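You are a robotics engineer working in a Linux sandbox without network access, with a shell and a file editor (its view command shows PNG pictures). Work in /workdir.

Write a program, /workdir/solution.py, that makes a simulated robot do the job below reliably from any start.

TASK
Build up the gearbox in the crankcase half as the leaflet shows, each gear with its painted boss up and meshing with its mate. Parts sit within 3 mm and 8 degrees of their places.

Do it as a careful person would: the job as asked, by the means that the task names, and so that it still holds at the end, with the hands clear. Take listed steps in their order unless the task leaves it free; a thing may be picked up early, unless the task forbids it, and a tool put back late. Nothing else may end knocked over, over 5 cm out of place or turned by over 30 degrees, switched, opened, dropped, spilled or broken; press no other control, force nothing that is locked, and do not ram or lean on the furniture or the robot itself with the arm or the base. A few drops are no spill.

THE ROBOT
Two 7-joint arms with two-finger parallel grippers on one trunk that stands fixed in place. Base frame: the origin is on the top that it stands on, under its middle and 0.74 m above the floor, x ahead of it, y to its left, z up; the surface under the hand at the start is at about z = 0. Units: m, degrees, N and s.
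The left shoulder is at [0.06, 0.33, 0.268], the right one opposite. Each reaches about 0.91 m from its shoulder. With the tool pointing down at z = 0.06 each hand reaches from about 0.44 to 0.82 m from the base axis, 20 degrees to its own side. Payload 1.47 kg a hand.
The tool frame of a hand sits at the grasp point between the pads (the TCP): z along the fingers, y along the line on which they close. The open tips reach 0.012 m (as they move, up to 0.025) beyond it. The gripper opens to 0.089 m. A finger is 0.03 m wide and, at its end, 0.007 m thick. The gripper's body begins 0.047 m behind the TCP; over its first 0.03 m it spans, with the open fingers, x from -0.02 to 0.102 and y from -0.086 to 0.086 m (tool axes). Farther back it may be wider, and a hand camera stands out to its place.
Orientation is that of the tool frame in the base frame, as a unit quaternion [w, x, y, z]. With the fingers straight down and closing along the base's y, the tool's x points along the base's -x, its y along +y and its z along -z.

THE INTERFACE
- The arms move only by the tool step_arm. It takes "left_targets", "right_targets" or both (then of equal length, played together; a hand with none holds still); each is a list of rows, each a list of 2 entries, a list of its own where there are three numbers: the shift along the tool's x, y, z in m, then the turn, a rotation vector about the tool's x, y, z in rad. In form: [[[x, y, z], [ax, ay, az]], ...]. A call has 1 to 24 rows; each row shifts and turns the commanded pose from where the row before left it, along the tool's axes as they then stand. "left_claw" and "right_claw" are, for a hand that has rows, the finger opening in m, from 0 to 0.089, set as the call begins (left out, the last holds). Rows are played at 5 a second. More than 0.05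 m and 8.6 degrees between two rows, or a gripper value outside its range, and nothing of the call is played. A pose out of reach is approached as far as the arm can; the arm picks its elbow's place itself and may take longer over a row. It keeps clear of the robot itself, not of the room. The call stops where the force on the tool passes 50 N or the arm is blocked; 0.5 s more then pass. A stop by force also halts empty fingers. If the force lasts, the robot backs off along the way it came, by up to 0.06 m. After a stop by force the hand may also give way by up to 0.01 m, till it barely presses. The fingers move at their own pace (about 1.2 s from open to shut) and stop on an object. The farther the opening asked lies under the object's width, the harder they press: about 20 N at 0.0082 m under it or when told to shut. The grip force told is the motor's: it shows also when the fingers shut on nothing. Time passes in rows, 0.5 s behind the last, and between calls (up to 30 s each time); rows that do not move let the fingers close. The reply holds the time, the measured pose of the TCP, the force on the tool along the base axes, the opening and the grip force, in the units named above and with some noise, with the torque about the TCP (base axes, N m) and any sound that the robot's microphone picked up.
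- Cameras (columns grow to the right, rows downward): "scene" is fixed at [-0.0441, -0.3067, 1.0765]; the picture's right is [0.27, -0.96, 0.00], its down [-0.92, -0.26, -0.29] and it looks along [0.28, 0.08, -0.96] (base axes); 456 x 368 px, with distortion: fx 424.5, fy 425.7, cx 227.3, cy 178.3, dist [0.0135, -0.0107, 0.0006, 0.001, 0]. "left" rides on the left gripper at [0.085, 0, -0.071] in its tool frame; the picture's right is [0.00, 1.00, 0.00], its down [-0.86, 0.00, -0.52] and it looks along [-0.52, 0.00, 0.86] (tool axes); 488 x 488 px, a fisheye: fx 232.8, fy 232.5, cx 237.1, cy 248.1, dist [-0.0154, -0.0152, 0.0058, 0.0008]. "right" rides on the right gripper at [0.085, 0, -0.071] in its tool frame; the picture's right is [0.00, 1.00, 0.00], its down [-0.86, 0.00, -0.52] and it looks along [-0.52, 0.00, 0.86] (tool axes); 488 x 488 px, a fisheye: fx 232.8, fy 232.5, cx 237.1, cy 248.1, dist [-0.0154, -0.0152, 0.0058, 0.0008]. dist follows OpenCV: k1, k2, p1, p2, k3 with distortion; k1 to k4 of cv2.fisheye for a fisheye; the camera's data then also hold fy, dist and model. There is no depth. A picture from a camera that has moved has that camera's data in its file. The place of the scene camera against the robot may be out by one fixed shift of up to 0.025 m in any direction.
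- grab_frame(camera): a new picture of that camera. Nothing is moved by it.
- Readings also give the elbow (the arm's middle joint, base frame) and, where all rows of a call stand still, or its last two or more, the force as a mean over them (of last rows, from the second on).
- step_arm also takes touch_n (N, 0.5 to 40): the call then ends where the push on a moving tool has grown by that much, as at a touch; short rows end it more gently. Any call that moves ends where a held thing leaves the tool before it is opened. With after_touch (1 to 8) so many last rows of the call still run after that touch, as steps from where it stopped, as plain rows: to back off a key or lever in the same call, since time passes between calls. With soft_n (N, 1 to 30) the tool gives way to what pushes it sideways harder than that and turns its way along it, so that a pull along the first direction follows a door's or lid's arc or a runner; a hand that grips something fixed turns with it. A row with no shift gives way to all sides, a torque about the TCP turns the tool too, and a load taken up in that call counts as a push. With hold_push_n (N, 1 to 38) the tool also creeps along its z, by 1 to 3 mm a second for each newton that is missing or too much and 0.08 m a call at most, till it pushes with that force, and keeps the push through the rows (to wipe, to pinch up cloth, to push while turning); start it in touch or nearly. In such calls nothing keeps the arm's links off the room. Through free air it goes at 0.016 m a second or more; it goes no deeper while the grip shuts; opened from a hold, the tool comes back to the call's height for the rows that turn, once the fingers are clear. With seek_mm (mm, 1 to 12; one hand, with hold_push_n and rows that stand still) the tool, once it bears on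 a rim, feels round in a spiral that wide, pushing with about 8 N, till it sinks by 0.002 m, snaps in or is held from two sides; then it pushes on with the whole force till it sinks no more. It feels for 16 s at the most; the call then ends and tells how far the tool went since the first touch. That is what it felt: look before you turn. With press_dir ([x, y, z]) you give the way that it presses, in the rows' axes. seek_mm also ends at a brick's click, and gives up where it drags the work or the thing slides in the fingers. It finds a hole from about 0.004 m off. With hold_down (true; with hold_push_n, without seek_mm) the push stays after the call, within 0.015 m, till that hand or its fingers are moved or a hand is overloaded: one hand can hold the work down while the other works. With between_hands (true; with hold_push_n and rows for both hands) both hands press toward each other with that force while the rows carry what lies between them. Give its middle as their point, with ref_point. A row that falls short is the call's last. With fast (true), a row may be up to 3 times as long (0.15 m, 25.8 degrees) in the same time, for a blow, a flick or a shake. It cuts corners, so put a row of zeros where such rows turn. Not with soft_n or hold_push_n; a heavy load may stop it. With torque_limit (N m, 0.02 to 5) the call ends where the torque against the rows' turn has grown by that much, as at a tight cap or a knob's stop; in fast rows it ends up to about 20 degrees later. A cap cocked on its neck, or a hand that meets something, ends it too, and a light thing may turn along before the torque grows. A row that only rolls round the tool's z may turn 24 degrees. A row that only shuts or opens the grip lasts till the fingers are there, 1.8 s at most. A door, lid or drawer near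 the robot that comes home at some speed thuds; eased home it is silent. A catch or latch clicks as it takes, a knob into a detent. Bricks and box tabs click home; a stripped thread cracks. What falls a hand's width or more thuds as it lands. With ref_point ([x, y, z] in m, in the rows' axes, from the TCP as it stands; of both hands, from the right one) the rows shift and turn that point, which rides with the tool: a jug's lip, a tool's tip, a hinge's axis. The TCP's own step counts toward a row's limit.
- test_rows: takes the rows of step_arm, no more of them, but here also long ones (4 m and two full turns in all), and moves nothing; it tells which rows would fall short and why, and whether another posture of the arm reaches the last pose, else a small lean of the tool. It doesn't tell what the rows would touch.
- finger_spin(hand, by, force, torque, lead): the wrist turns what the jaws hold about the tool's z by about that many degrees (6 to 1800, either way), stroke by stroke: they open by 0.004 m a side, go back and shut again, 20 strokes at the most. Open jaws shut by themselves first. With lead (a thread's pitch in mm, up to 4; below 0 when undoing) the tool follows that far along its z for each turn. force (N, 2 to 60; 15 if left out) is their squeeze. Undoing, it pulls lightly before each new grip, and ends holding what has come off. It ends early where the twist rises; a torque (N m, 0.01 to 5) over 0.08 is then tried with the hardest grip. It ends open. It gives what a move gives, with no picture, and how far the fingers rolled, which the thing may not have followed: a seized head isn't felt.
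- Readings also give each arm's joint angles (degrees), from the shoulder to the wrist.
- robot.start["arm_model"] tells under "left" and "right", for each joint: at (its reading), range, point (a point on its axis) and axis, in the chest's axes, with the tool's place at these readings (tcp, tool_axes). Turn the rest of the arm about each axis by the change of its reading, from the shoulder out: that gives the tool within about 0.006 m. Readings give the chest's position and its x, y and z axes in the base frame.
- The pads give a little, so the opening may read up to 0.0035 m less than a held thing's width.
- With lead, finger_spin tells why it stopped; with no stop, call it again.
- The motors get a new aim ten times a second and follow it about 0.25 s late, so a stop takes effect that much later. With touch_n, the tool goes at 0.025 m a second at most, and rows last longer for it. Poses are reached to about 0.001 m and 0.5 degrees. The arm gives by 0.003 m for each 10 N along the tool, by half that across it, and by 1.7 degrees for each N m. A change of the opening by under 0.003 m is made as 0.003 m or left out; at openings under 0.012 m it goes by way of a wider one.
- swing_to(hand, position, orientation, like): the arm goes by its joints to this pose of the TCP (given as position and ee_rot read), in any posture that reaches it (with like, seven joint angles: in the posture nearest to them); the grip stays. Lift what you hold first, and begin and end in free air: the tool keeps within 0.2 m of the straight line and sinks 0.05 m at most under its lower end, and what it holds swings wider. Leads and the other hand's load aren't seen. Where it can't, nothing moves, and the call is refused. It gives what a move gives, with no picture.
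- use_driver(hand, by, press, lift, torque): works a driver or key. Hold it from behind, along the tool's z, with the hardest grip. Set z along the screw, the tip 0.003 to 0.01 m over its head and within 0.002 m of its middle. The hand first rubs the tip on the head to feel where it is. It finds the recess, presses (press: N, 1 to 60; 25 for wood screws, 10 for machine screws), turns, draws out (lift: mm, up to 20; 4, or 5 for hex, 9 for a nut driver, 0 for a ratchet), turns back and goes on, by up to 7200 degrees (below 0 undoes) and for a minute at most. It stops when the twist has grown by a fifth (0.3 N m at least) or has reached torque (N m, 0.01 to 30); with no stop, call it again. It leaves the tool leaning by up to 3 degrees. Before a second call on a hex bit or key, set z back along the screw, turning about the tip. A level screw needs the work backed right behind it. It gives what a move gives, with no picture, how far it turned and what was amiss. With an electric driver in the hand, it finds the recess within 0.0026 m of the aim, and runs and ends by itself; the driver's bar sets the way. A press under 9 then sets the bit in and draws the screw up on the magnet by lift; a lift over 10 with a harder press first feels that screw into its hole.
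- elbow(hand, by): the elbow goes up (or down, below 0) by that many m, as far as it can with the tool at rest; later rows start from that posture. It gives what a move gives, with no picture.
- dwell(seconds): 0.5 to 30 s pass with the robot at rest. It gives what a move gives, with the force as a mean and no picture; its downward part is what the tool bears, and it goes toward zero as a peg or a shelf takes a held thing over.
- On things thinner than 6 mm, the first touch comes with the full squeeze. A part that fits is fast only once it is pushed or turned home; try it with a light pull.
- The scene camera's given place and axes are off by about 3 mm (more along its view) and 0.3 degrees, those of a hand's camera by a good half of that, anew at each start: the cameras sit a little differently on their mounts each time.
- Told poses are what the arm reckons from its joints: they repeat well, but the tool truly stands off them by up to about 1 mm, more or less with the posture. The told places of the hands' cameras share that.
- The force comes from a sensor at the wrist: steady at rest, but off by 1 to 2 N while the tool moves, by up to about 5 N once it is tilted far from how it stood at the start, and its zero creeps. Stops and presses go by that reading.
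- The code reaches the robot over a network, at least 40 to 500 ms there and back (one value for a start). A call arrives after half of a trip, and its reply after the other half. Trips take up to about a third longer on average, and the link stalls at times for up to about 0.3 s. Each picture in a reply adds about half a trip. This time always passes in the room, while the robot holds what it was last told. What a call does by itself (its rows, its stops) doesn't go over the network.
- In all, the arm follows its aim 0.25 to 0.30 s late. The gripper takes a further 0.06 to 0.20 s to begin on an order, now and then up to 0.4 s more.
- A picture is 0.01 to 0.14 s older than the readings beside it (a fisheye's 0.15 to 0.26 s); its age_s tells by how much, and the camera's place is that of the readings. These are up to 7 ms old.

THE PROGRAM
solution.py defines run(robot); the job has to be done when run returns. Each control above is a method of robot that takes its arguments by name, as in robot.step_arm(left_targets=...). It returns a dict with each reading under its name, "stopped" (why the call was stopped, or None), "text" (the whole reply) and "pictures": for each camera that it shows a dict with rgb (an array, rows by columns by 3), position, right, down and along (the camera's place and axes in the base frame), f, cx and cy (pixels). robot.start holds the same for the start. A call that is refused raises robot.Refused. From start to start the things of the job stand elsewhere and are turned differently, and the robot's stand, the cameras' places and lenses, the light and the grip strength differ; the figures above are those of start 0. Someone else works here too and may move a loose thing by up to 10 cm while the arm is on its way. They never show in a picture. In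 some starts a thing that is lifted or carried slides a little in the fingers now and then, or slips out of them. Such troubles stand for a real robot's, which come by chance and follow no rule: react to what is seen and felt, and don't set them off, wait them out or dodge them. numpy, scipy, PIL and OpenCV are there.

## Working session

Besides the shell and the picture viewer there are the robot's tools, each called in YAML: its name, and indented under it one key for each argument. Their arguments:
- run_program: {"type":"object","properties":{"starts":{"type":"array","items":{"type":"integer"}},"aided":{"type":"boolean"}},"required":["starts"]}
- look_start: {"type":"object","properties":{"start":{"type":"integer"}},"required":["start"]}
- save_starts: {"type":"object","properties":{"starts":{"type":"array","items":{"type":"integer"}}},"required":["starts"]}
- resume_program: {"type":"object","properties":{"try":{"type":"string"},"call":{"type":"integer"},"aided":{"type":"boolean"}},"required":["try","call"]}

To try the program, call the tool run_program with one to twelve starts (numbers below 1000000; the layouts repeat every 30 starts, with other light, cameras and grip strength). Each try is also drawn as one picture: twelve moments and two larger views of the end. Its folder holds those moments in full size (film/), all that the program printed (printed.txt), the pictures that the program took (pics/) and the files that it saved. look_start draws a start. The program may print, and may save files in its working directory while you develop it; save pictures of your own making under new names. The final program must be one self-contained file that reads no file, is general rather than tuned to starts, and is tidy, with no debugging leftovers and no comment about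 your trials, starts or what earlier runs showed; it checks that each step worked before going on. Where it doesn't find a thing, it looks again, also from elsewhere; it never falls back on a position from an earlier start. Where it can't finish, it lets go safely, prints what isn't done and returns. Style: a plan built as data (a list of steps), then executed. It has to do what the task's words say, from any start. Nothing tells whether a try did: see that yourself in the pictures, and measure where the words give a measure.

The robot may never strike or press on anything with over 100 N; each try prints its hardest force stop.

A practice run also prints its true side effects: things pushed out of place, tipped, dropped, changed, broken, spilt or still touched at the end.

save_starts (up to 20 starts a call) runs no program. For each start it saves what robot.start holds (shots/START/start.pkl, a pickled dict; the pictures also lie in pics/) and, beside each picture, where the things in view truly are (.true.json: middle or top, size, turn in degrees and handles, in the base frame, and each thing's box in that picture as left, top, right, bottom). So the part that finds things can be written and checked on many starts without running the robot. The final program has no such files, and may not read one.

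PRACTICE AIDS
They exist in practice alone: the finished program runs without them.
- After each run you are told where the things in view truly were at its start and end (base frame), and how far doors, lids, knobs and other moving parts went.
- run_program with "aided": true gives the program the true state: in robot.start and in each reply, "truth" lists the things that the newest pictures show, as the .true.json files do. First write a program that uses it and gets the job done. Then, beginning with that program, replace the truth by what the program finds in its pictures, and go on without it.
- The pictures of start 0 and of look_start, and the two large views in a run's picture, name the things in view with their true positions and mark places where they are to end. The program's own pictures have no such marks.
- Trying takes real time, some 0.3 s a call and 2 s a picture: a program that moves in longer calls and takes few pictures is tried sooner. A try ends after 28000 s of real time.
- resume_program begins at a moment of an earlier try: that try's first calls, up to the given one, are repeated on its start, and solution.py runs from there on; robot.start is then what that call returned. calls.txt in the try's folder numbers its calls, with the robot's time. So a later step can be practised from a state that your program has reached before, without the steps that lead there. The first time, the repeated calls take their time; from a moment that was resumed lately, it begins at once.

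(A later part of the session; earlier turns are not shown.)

```bash
cd /workdir && ls && wc -l src/* && cat build.sh && cat src/00* src/05* src/10*
```

```text
__pycache__
_a.py
ba.py
ba1.py
bk.sh
build.sh
cal.pkl
cam.py
d3.py
dev_collect.py
devlib.py
dv.py
find.pkl
loc.pkl
mont.py
old
pics
rp.py
runs
shots
solution.py
src
start0
t24.pkl
t_c.py
t_case.py
t_col.py
t_conf.py
t_dim.py
t_find.py
t_find_show.py
t_fix.py
t_fix2.py
t_fix3.py
t_h.py
t_held.py
t_lay.py
t_loc.py
t_ov.py
t_plan.py
t_rank.py
t_terms.py
truth.py
v
x_phys.py
x_phys2.py
x_phys3.py
x_phys4.py
x_trace.py
  131 src/00_head.py
   42 src/05_hand.py
   87 src/10_view.py
   85 src/20_fit.py
  105 src/25_case.py
  133 src/30_shapes.py
  101 src/32_room.py
  116 src/34_sight.py
  217 src/35_find.py
  136 src/40_arm.py
  169 src/50_grips.py
   61 src/60_plan.py
  423 src/70_job.py
 1806 total
#!/bin/bash
cd /workdir; cat src/*.py "$@" > solution.py; python -m py_compile solution.py
"""Builds up the gearbox in the crankcase half, step by step as the leaflet shows.

Lengths are in mm and angles in degrees; places are in the robot's base frame unless said otherwise.
"""
import copy
import itertools
from collections import Counter
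from dataclasses import dataclass, field, replace
from functools import cache, cached_property

import cv2
import numpy as np
from scipy import ndimage
from scipy.spatial.transform import Rotation

EAST, NORTH, UP = np.eye(3)


class Setback(Exception):
    """A step went wrong in a way that another attempt may mend."""


# ---------------------------------------------------------------- geometry

def vec(*values):
    return np.array(values, float)


def norm(v):
    return np.sqrt(np.einsum("...i,...i", v, v))


def unit(v):
    return v / (norm(v)[..., None] + 1e-12)


def wrap(angle):
    return (angle + 180) % 360 - 180


def azimuth(v):
    return np.degrees(np.arctan2(v[1], v[0]))


def heading(angle):
    return np.stack([np.cos(np.radians(angle)), np.sin(np.radians(angle)), 0 * angle], -1)


def between(a, b):
    return np.degrees(np.arccos(np.clip(a @ b, -1, 1)))


def turn(axis, angle=1.0):
    """The rotation about an axis by an angle, which the axis' length multiplies."""
    return Rotation.from_rotvec(np.radians(angle) * axis).as_matrix()


def turn_of(rotation):
    return Rotation.from_matrix(rotation).as_rotvec(degrees=True)


def swing(a, b):
    """The least rotation that takes one direction into another."""
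    across = np.cross(a, b)
    if norm(across) < 1e-9:
        across = np.cross(a, EAST if abs(a[0]) < 0.9 else NORTH)
    return turn(unit(across), between(a, b))


def box_distance(points, low, high):
    beyond = np.maximum(low - points, points - high)
    return norm(np.maximum(beyond, 0)) + np.minimum(beyond.max(-1), 0)


def outline_distance(points, outline):
    """How far points lie outside an outline that runs clockwise, seen from above."""
    flat, sides = points[..., None, :2] - outline, np.roll(outline, -1, 0) - outline
    share = np.clip((flat * sides).sum(-1) / (sides ** 2).sum(-1), 0, 1)
    across = flat - share[..., None] * sides
    nearest = norm(across).argmin(-1)[..., None]
    outward = across[..., 1] * sides[:, 0] - across[..., 0] * sides[:, 1]
    return np.take_along_axis(norm(across) * np.sign(outward), nearest, -1)[..., 0]


def corners_of(low, high):
    return np.array(list(itertools.product(*zip(low, high))))


@dataclass(eq=False)
class Pose:
    """A frame: its origin and its axes as columns."""
    at: np.ndarray
    axes: np.ndarray = field(default_factory=lambda: np.eye(3))

    @property
    def axis(self):
        return self.axes[:, 2]

    def __call__(self, points):
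        return points @ self.axes.T + self.at

    def __mul__(self, other):
        return Pose(self(other.at), self.axes @ other.axes)

    def local(self, points):
        return (points - self.at) @ self.axes

    def inverse(self):
        return Pose(-self.at @ self.axes, self.axes.T)

    def shifted(self, by):
        return Pose(self.at + by, self.axes)

    def turned(self, rotation, about):
        return Pose(about + rotation @ (self.at - about), rotation @ self.axes)

    def along(self, height):
        return self.at + height * self.axis


def upright_tool(at, camera_side):
    """The tool pointing down, with its camera standing out toward an azimuth."""
    return Pose(np.asarray(at, float), turn(UP, camera_side) @ np.diag([1.0, -1.0, -1.0]))


def lean_and_side(axes):
    """Splits a tool's orientation into its lean (a rotation vector) and its camera's azimuth."""
    lean = swing(-UP, axes[:, 2])
    return turn_of(lean), azimuth(lean.T @ axes[:, 0])




# ---------------------------------------------------------------- the gripper's shape

WIDE_OPEN = 89.0
CAMERA_BOXES = 2
WRIST = 247.0
WRIST_BOX = vec(-45, -45, -WRIST - 50), vec(45, 45, -230)


def tip_reach(opening):
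    """How far the finger tips stand beyond the TCP: they swing on links."""
    return np.sqrt(55 ** 2 - (opening / 2 - 9) ** 2) - 29.7


def hand_boxes(opening):
    """The gripper as boxes in the tool's frame: the fingers first, the camera and its bracket last."""
    half, tip = opening / 2, tip_reach(opening)
    finger = [((-15, half, tip - 12), (15, half + 7.5, tip)),
              ((-15, half, tip - 45), (15, half + 13, tip - 12)),
              ((-9, half + 3, tip - 68), (9, half + 35, tip - 42)),
              ((-9, 20, -100), (9, max(64, half + 43), tip - 60))]
    boxes = [box for (x0, y0, z0), (x1, y1, z1) in finger
             for box in (((x0, y0, z0), (x1, y1, z1)), ((x0, -y1, z0), (x1, -y0, z1)))]
    boxes += [((-21, -52, -80), (30, 52, -47)),
              ((-40, -52, -230), (40, 52, -80)),
              ((-60, -15, -127), (-30, 15, -78)),
              ((35, -12, -125), (90, 12, -90)),
              ((70, -14, -104), (108, 14, -62))]
    return np.array(boxes, float)


@cache
def hand_points(opening):
    """Points all over the gripper and the wrist, closer together on the fingers."""
    points = []
    for low, high in [*hand_boxes(opening), WRIST_BOX]:
        pitch = 5 if high[2] > -30 else 10 if high[2] > -200 else 30
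        lines = [np.linspace(a, b, int(np.ceil((b - a) / pitch)) + 1) for a, b in zip(low, high)]
        grid = np.stack(np.meshgrid(*lines), -1).reshape(-1, 3)
        points.append(grid[box_distance(grid, low, high) > -0.1])
    return np.concatenate(points)
# ---------------------------------------------------------------- cameras

CAMERA_IN_TOOL = vec(85, 0, -70.5)

# Each tint covers a stretch of the plane of log(red / green) and log(blue / green). The last two are background.
GREY, RED, YELLOW, BLUE, ORANGE, BACKGROUND = range(6)
TINT_STRETCHES = np.array([((0, 0.06), (0.05, -0.05)), ((0.42, -0.03), (1.2, -0.1)), ((0.1, -0.46), (0.2, -1.5)),
                           ((-0.07, 0.28), (-0.6, 0.75)), ((0.26, -0.12), (0.55, -0.42)),
                           ((0.17, -0.24), (0.26, -0.32)), ((-0.16, -0.11), (-0.35, -0.2))], np.float32)
TINT_WIDTHS = np.float32([0.08, 0.06, 0.06, 0.06, 0.04, 0.035, 0.035])
# How much each tint seen (columns) speaks for the one expected (rows). Bare steel may mirror wood or brass.
TINT_SUPPORT = np.float32([(1, -1, -0.4, -1, 0.2, 0.2), (0, 1, -1, -1, 0.5, 0), (0, -1, 1, -1, 0, 0.1),
                           (0, -1, -1, 1, -1, 0), (0, 0.5, -0.5, -1, 1, 0.1), (0, 0, 0, 0, 0.2, 1)])


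class View:
    """A picture of a hand's fisheye camera, with the place from which it was taken."""

    def __init__(self, picture, tool, gap):
        self.smooth = cv2.GaussianBlur(np.asarray(picture["rgb"])[..., :3].astype(np.float32), (0, 0), 0.6)
        axes = np.array([picture["right"], picture["down"], picture["along"]], float).T
        self.told = Pose(1000 * np.array(picture["position"], float), Rotation.from_matrix(axes).as_matrix())
        self.pose = self.told
        self.focal = vec(picture["f"], picture["fy"])
        self.centre = vec(picture["cx"], picture["cy"])
        self.lens = [float(k) for k in picture["dist"]]
        self.tool = tool
        self.gap = gap
        self.free = self.free_pixels()

    def free_pixels(self):
        """Where the picture shows the room rather than the lens' rim or the hand itself."""
        free = np.zeros(self.smooth.shape[:2], np.uint8)
        cv2.circle(free, tuple(self.centre.astype(int).tolist()), int(1.07 * self.focal[0]), 1, -1)
        for low, high in hand_boxes(self.gap)[:-CAMERA_BOXES]:
            corners = self.tool(corners_of(low, high))
            cv2.fillConvexPoly(free, cv2.convexHull(self.project(corners).astype(np.int32)), 0)
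        return cv2.erode(free, np.ones((3, 3), np.uint8), borderValue=0) > 0

    @cached_property
    def tints(self):
        """For each pixel, how likely it is to be of each tint."""
        logs = np.log(self.smooth + 4)
        chroma = (logs[..., ::2] - logs[..., 1:2])[..., None, :] - TINT_STRETCHES[:, 0]
        run = TINT_STRETCHES[:, 1] - TINT_STRETCHES[:, 0]
        share = np.clip((chroma * run).sum(-1) / (run ** 2).sum(-1), 0, 1)
        likeness = (1 + (norm(chroma - share[..., None] * run) / TINT_WIDTHS) ** 2) ** -2
        likeness[..., BACKGROUND] += likeness[..., -1]
        return likeness[..., :-1] / likeness[..., :-1].sum(-1, keepdims=True)

    @cached_property
    def grain(self):
        """For each pixel, the doubled angle across its edge, as a vector that is the longer the clearer the edge."""
        down, right = np.gradient(np.sqrt(self.smooth), axis=(0, 1))
        doubled = np.stack([(right ** 2 - down ** 2).mean(2), (2 * right * down).mean(2)], -1)
        energy = (right ** 2 + down ** 2).mean(2)
        return doubled / (0.6 * energy + 0.4 * cv2.dilate(energy, np.ones((5, 5), np.uint8)) + 0.02)[..., None]

    @cached_property
    def broad_grain(self):
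        return 1.4 * cv2.GaussianBlur(self.grain, (0, 0), 2)

    def cells(self, pixels):
        """The rows and columns of the nearest pixels."""
        whole = np.clip(pixels + 0.5, 0, len(self.free) - 1).astype(np.intp)
        return whole[..., 1], whole[..., 0]

    def shows(self, pixels):
        return self.free[self.cells(pixels)]

    def mounted(self, mount, white=1):
        """This view corrected for a colour cast and a mount: shift and turn in its own axes, shift in the base's."""
        view = copy.copy(self)
        view.smooth = self.smooth / np.float32(white)
        view.pose = (self.told * Pose(mount[:3], turn(mount[3:6]))).shifted(mount[6:])
        return view

    def stretch(self, angle):
        square = angle * angle
        k1, k2, k3, k4 = self.lens
        return 1 + square * (k1 + square * (k2 + square * (k3 + square * k4)))

    def project(self, points):
        local = self.pose.local(points)
        off_axis = np.hypot(local[..., 0], local[..., 1]) + 1e-9
        angle = np.minimum(np.arctan2(off_axis, local[..., 2]), 1.5)
        return self.centre + self.focal * local[..., :2] * (angle * self.stretch(angle) / off_axis)[..., None]
```

```bash
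cd /workdir && cat src/40_arm.py src/50_grips.py src/60_plan.py
```

```text
# ---------------------------------------------------------------- arms

STILL = [[0, 0, 0], [0, 0, 0]]
EASY_POSTURE = [-40, -25, 0, 135, 0, 55, 0]


def straight(start, goal, stride=40.0):
    """Poses along a straight line."""
    rotation = turn_of(goal.axes @ start.axes.T)
    count = int(np.ceil(max(norm(goal.at - start.at) / stride, norm(rotation) / 8, 1)))
    return [Pose(start.at + t * (goal.at - start.at), turn(rotation, t) @ start.axes)
            for t in np.arange(1, count + 1) / count]


def at_height(pose, height):
    return pose.shifted((height - pose.at[2]) * UP)


class Arm:
    """One arm with its gripper and its camera. While it holds a part, it knows of that carry."""

    def __init__(self, robot, side):
        self.robot, self.side = robot, side
        self.sign = 1 if side == "left" else -1
        self.reading = robot.start
        self.shoulder = 1000 * (np.array(robot.start["chest position"]) + robot.start["arm_model"][side]["point"][0])
        self.rest = upright_tool(self.shoulder + (230, self.sign * 200, 62), self.sign * 40)
        self.mount, self.white = np.zeros(9), np.ones(3)
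        self.carry = None

    def read(self, name):
        return np.array(self.reading[f"{self.side}_{name}"], float)

    @property
    def tool(self):
        w, x, y, z = self.read("ee_rot")
        return Pose(1000 * self.read("position"), Rotation.from_quat([x, y, z, w]).as_matrix())

    @property
    def gap(self):
        return 1000 * float(self.read("finger_gap"))

    def pinches(self, width):
        return self.read("finger_force") > 5 and abs(self.gap - width) < 2.5

    def wrist(self, tool):
        """Where the wrist stands from the shoulder, seen from above."""
        return (tool.along(-WRIST) - self.shoulder) * (1, 1, 0)

    def twist(self, tool):
        """How far the camera stands from the side that faces away from the shoulder: about the last joint's angle."""
        return wrap(lean_and_side(tool.axes)[1] - azimuth(self.wrist(tool)))

    def strain(self, tool):
        """A cost for a pose that grows toward the ends of the arm's reach."""
        reach, lean = norm(self.wrist(tool)), between(tool.axis, -UP)
        if not 172 < reach < 705 or lean > 93:
            return np.inf
        return (self.twist(tool) / 130) ** 4 + (lean / 60) ** 2 + ((reach - 430) / 240) ** 6

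    def sweep(self, start, goal, twist=None):
        """Poses at one height that take the wrist round the shoulder, and keep the last joint in its range."""
        (lean, side), (goal_lean, _) = lean_and_side(start.axes), lean_and_side(goal.axes)
        near, far = self.wrist(start), self.wrist(goal)
        pan, tilt = wrap(azimuth(far) - azimuth(near)), norm(goal_lean - lean)
        roll = self.twist(goal) - (self.twist(start) if twist is None else twist) + pan
        far = turn(UP, -pan) @ far
        length = np.hypot(norm(far - near), np.radians(pan) * max(norm(near), norm(far))) + np.radians(tilt) * WRIST
        count = int(np.ceil(max(length / 42, (abs(roll) + tilt) / 8, 1)))
        poses = []
        for t in np.arange(1, count + 1) / count:
            axes = turn(lean + t * (goal_lean - lean)) @ upright_tool(near, side + t * roll).axes
            wrist = self.shoulder + turn(UP, t * pan) @ (near + t * (far - near))
            poses.append(at_height(Pose(wrist + WRIST * axes[:, 2], axes), goal.at[2]))
        return poses

    def sweep_on(self, start, goal):
        """A sweep that begins with the last joint as it now stands."""
        twist, joint = self.twist(start), self.sign * self.read("joint angles")[6]
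        return self.sweep(start, goal, twist + 360 * round((joint - twist) / 360))

    def rows(self, poses):
        steps = [a.inverse() * b for a, b in zip([self.tool] + poses, poses)]
        return [[(step.at / 1000).tolist(), np.radians(turn_of(step.axes)).tolist()] for step in steps]

    def reaches(self, poses):
        try:
            reply = self.robot.test_rows(**{f"{self.side}_targets": self.rows(poses)})
        except self.robot.Refused:
            return False
        return f"{self.side} hand would fall short" not in reply

    def order(self, control, **arguments):
        """Works one of the robot's controls, and tells why it was stopped, if it was."""
        try:
            self.reading = control(**arguments)
        except self.robot.Refused as refusal:
            raise Setback(f"the {self.side} arm refused: {refusal}") from refusal
        return self.reading["stopped"]

    def play(self, rows, opening=None, **options):
        if opening is not None:
            options[f"{self.side}_claw"] = float(np.clip(opening, 0, WIDE_OPEN)) / 1000
        for first in range(0, len(rows), 24):
            if stopped := self.order(self.robot.step_arm, **{f"{self.side}_targets": rows[first:first + 24]}, **options):
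                return stopped
        return None

    def move(self, goal, stride=40.0, **options):
        return self.play(self.rows(straight(self.tool, goal, stride)), **options)

    def set_fingers(self, opening):
        self.play([STILL] * 3, opening)

    def press(self, force, poses=(), **options):
        """Pushes straight down, standing still or going through some poses."""
        rows = self.rows(list(poses)) or [STILL] * 6
        return self.play(rows, hold_push_n=force, press_dir=(-UP @ self.tool.axes).tolist(), **options)

    def raise_elbow(self):
        """Lifts the elbow if it has sagged to one side, which would drive the shoulder's joints to their ends."""
        if abs(self.read("joint angles")[2]) > 30 and between(self.tool.axis, -UP) < 35:
            self.order(self.robot.elbow, hand=self.side, by=0.3)

    def unwind(self):
        """Goes by the joints to the rest pose, in an easy posture."""
        self.move(at_height(self.tool, 380))
        x, y, z, w = Rotation.from_matrix(self.rest.axes).as_quat().tolist()
        self.order(self.robot.swing_to, hand=self.side, position=(at_height(self.rest, 380).at / 1000).tolist(),
                   orientation=[w, x, y, z], like=EASY_POSTURE)

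    def look(self):
        picture = self.robot.grab_frame(camera=self.side)["pictures"][self.side]
        return View(picture, self.tool, self.gap).mounted(self.mount, self.white)


# ---------------------------------------------------------------- grips and carries

PLAY = 9.0


@dataclass(frozen=True)
class Grip:
    """A way to pinch a part across a width, with a cost that is the higher the weaker it is.

    The tool is tilted from the part's axis, about the line on which the fingers close, and then rolled. The fingers'
    lower corner lies at a height over the part's foot, and so far short of its axis. From there they may sink on by
    feel. They are asked to close by the squeeze more than the part lets them.
    """
    width: float
    height: float
    tilt: float = 0
    short: float = 15
    cost: float = 0
    sink: float = 0
    roll: float = 0
    squeeze: float = PLAY

    def hold(self, spin):
        """The tool's pose in the part's frame."""
        axes = turn(NORTH, self.tilt) @ np.diag([1.0, -1.0, -1.0])
        at = vec(self.short, 0, self.height) - axes @ vec(15, 0, tip_reach(self.width))
        return Pose(np.zeros(3), turn(UP, spin)) * Pose(at, axes @ turn(UP, self.roll))


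SHAFT_GRIPS = [Grip(14.6, 64), Grip(14.6, 74, cost=0.5), Grip(14.6, 85, cost=1.5), Grip(14.6, 66, 22, 12, 1),
               Grip(14.6, 64, 45, 10, 1.5), Grip(14.6, 48, 45, 14.7, 2), Grip(14.6, 43, 90, -6, 1.5),
               Grip(14.6, 70, 90, -6, 2)]
GRIPS = {
    BEARING: [Grip(34.4, 3.5), Grip(34.4, 3.5, 0, 7, 1), Grip(34.4, 3, 15, 5, 1.5), Grip(34.4, 2.6, 30, 2, 2.5),
              Grip(34.4, 2.4, 45, 0, 3.5), Grip(34.4, 6.8, cost=4), Grip(34.4, -18, 90, -8, 4)],
    MAIN_SHAFT: SHAFT_GRIPS,
    LAY_SHAFT: SHAFT_GRIPS,
    WASHER: [Grip(26.8, -5.5), Grip(26.8, -3.5, cost=2), Grip(26.8, -5, 0, 6, 1.5), Grip(26.8, -5, 20, 5, 1.5),
             Grip(26.8, -2, 30, 0, 3, squeeze=3), Grip(26.8, 0.9, 45, 0.9, 3.5, 3, squeeze=2),
             Grip(26.8, 0.9, 32, 1, 4, 3, squeeze=2)],
    DRUM: [Grip(34.2, 48), Grip(34.2, 58, cost=0.5), Grip(34.2, 68, cost=1.5), Grip(34.2, 50, 22, 13, 1),
           Grip(34.2, 43, 45, 7, 1.5), Grip(34.2, 42, 60, 1, 2), Grip(34.2, 25, 90, -12, 1.5),
           Grip(34.2, 48, 90, -12, 2)],
    SPINDLE: [Grip(13.8, 54), Grip(13.8, 64, cost=0.5), Grip(13.8, 73, cost=1.5), Grip(13.8, 55, 22, 12, 1),
              Grip(13.8, 54, 45, 10, 1.5), Grip(13.8, 54, 60, 4, 2), Grip(13.8, 54, 90, -10, 2),
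              Grip(27.6, 19, 90, -10, 1.5)],
    DOWEL: [Grip(10, 9.8), Grip(10, 12, cost=1.5), Grip(10, 9.8, 0, 6, 1), Grip(10, 9.5, 30, 1, 3),
            Grip(10, 12.5, 90, -4.1, 2, 1.5)],
    STRAINER: [Grip(44, 18), Grip(44, 25, cost=1), Grip(44, 19, 25, 3, 2), Grip(44, 20, 90, -1.6, 2, 2),
               Grip(34, 2, 90, -1.6, 2, 2, roll=90)],
}


def gear_grips(shape):
    """By the boss, right down on the face if that is wide enough for the open fingers; or by the teeth."""
    height, sink = (9.3, 1.2) if shape.radius > 18.5 else (9.8, 0)
    across = 2 * shape.radius
    return [Grip(24.4, height, sink=sink), Grip(24.4, height, 0, 6, 1.5, sink), Grip(24.4, height, 20, 2, 3),
            Grip(across, 11, 180, -15, 2), Grip(across, 7.5, 180, -15, 2.5), Grip(across, -22, 90, -8, 3)]


def grips_of(shape):
    grips = GRIPS.get(shape) or gear_grips(shape)
    grips = grips + [replace(grip, roll=grip.roll + 180) for grip in grips if grip.tilt % 180 or abs(grip.short) != 15]
    return sorted(grips, key=lambda grip: grip.cost)


def best_tool(arm, shape, grip, pose, solids, bound):
    """The least awkward of the tool's poses that have a part in a grip, and its cost, if that is under a bound."""
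    tools = [pose * grip.hold(spin) for spin in (range(0, 360, 10) if shape.round else (90, 270))]
    costs = np.array([arm.strain(tool) for tool in tools])
    points = hand_points(grip.width + PLAY)
    for ways in [(0, 0)], [(0, 0), (25, 0), (60, 0), (0, 22), (0, 45)]:
        tools, costs = [tool for tool, cost in zip(tools, costs) if cost < bound], costs[costs < bound]
        if not tools:
            return None, np.inf
        passed = [tool.shifted(up * UP - back * tool.axis) for tool in tools for up, back in ways]
        gaps = gaps_along(solids, points, passed).reshape(len(tools), len(ways), -1).min(1)
        totals = costs + crowding(gaps)
        costs[totals > totals.min() + 2] = np.inf
    return tools[totals.argmin()], totals.min()


def moved_with(tool, before, after, whole=False):
    """The tool's pose when a part goes from one pose to another; its spin counts only if the whole pose does."""
    rotation = after.axes @ before.axes.T if whole else swing(before.axis, after.axis)
    return tool.turned(rotation, before.at).shifted(after.at - before.at)


@dataclass(eq=False)
class Carry:
    """How a part gets from a source to a target: by which arm, in which grip, and the tool's two poses.

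    Once the part is gripped, held is its pose in the tool's frame.
    """
    cost: float
    part: Part
    arm: Arm
    grip: Grip
    source: Pose
    pick: Pose
    target: Pose
    place: Pose
    held: Pose = None

    def in_reach(self):
        ends = [self.arm.tool, self.pick.shifted(-40 * self.pick.axis), self.place]
        tops = [at_height(end, max(240, *(end.at[2] for end in ends))) for end in ends]
        out, back = self.arm.sweep_on(*tops[:2]), self.arm.sweep(*tops[1:])
        return self.arm.reaches([tops[0], *out[::-len(out) // 8][::-1], self.pick, tops[1],
                                 *back[::-len(back) // 8][::-1], self.place])

    @property
    def pose(self):
        return self.arm.tool * self.held

    @property
    def pinch(self):
        """The middle of where the pads bear on the part, in the tool's frame."""
        points = self.held(self.part.shape.skin)
        beyond = box_distance(points[:, ::2], vec(-15, -15), vec(15, tip_reach(self.grip.width))) - abs(points[:, 1])
        return points[np.argsort(beyond)[:12]].mean(0) * (1, 0, 1)

    def grasp(self, pose):
        """Notes that the fingers have shut on the part, which squares it up between them."""
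        shape = self.part.shape
        self.held = self.arm.tool.inverse() * pose
        across = self.held.axes @ (self.source.axes.T @ self.pick.axes[:, 1])
        if shape.round:
            across = unit(NORTH - self.held.axis * self.held.axis[1])
        self.held = self.held.turned(swing(across, NORTH), self.pinch)
        self.held = self.held.shifted(-self.held.along(shape.height / 2)[1] * NORTH)
        self.arm.carry = self

    def placing(self, target):
        """The tool's pose, near the planned one, that brings the part as it lies in the fingers to a target."""
        return moved_with(self.place, self.place * self.held, target)

    def check(self):
        if not self.arm.pinches(self.grip.width):
            self.part.lose(self.arm.tool.at)
            self.arm.set_fingers(max(self.arm.gap, self.grip.width) + PLAY)
            self.arm.carry = None
            raise Setback("it slipped out of the fingers")


def carries(part, targets, arms, solids, bound, slack=4):
    """The ways to carry a part to one of some targets that cost less than a bound and not much more than the best."""
    shape, found = part.shape, []
    sources = [part.pose] + [part.pose * Pose(shape.height * UP, turn(EAST, 180))] * bool(shape.reversible)
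    for grip, arm, source in itertools.product(grips_of(shape), arms, sources):
        bound = min([bound] + [carry.cost + slack for carry in found])
        spent = grip.cost + 2 * part.mishaps[arm, grip]
        pick, cost = best_tool(arm, shape, grip, source, solids, bound - spent)
        spent += cost
        for target in targets if spent < bound else ():
            place, cost = best_tool(arm, shape, grip, target, solids, bound - spent)
            if spent + cost < bound:
                found.append(Carry(spent + cost, part, arm, grip, source, pick, target, place))
    return sorted(found, key=lambda carry: carry.cost)


def pinned(part, others):
    """Whether one of some other parts lies over a part, so that it would be lifted along."""
    solids, skin = [other.solid for other in others], part.shape.skin
    skin = skin[gaps_to(solids, part.pose(skin)[:, None]).min(1) > 1.5]
    return gaps_along(solids, skin, [part.pose.shifted(rise * UP) for rise in range(4, 100, 4)]).min() < -1


# ---------------------------------------------------------------- the plan

@dataclass(frozen=True, eq=False)
class Step:
    """One part to fit: where its foot ends in the case's frame, and the height at which it enters its seat.

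    Some parts go over a shaft. Each is pushed home with a force, in N: in the fingers, or by tamping it afterwards.
    """
    page: int
    name: str
    shape: Shape
    seat: np.ndarray
    foot: float
    mouth: float
    push: float
    shaft: Shape = None
    tamped: bool = False

    def home(self, case):
        return case * Pose(vec(*self.seat[:2], self.foot), turn(UP, 90))

    def handed_in(self, case):
        """Where the fingers let go of the part."""
        return at_height(self.home(case), self.mouth if self.tamped else self.foot)


SHAFT_TOP = 141
PLAN = [
    Step(2, "main shaft's bearing", BEARING, MAIN_SEAT, 50, 56, 18, tamped=True),
    Step(2, "lay shaft's bearing", BEARING, LAY_SEAT, 50, 56, 18, tamped=True),
    Step(3, "main shaft", MAIN_SHAFT, MAIN_SEAT, 38, 61, 8),
    Step(3, "lay shaft", LAY_SHAFT, LAY_SEAT, 38, 61, 8),
    Step(4, "white lay gear", gear(34, GREY), LAY_SEAT, 63, SHAFT_TOP, 4, LAY_SHAFT),
    Step(5, "red main gear", gear(17, RED), MAIN_SEAT, 79, SHAFT_TOP, 4, MAIN_SHAFT),
    Step(5, "red lay gear", gear(31, RED), LAY_SEAT, 79, SHAFT_TOP, 4, LAY_SHAFT),
    Step(6, "yellow main gear", gear(20, YELLOW), MAIN_SEAT, 95, SHAFT_TOP, 4, MAIN_SHAFT),
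    Step(6, "yellow lay gear", gear(28, YELLOW), LAY_SEAT, 95, SHAFT_TOP, 4, LAY_SHAFT),
    Step(7, "blue main gear", gear(26, BLUE), MAIN_SEAT, 111, SHAFT_TOP, 4, MAIN_SHAFT),
    Step(7, "blue lay gear", gear(22, BLUE), LAY_SEAT, 111, SHAFT_TOP, 4, LAY_SHAFT),
    Step(8, "main shaft's thrust washer", WASHER, MAIN_SEAT, 127, SHAFT_TOP, 2, MAIN_SHAFT),
    Step(8, "lay shaft's thrust washer", WASHER, LAY_SEAT, 127, SHAFT_TOP, 2, LAY_SHAFT),
    Step(9, "shift drum", DRUM, DRUM_BOSS, 38, 56, 8),
    Step(9, "kick start spindle", SPINDLE, KICK_BOSS, 38, 56, 8),
    Step(10, "far dowel", DOWEL, FAR_LUG, 50, 58, 7),
    Step(10, "near dowel", DOWEL, NEAR_LUG, 50, 58, 7),
    Step(10, "oil strainer", STRAINER, SLOT, 36, 50, 7),
]

# Where the board's holders can take a part's foot, in the case's frame.
BERTHS = [(shape, vec(x, y, z)) for shape, x, ys, z in [
    (MAIN_SHAFT, 92, (188, 238), 13), (LAY_SHAFT, 92, (188, 238), 13), (WASHER, -71, (193, 253), 20),
    (STRAINER, -126, (-227,), 12), (DOWEL, -126, (-302, -352), 12)] for y in ys]

# Where each hand looks from, in the case's frame: the TCP and its camera's side. The first three show the case.
SURVEY = {"left": [(-20, -10, 190, -100), (-20, -10, 150, -10), (-20, -10, 190, 70), (-140, 130, 220, 20),
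                   (-60, 300, 220, -100), (60, 200, 220, -90), (75, 300, 220, 0), (20, 320, 220, 90)],
          "right": [(-20, -30, 190, 100), (-20, -30, 150, 10), (-20, -30, 190, -70), (-140, -150, 220, 0),
                    (-50, -280, 220, 100), (60, -290, 220, 0), (0, -310, 220, -90)]}
WORK_AREA = vec(-330, -480, 0), vec(290, 480, 124)
```

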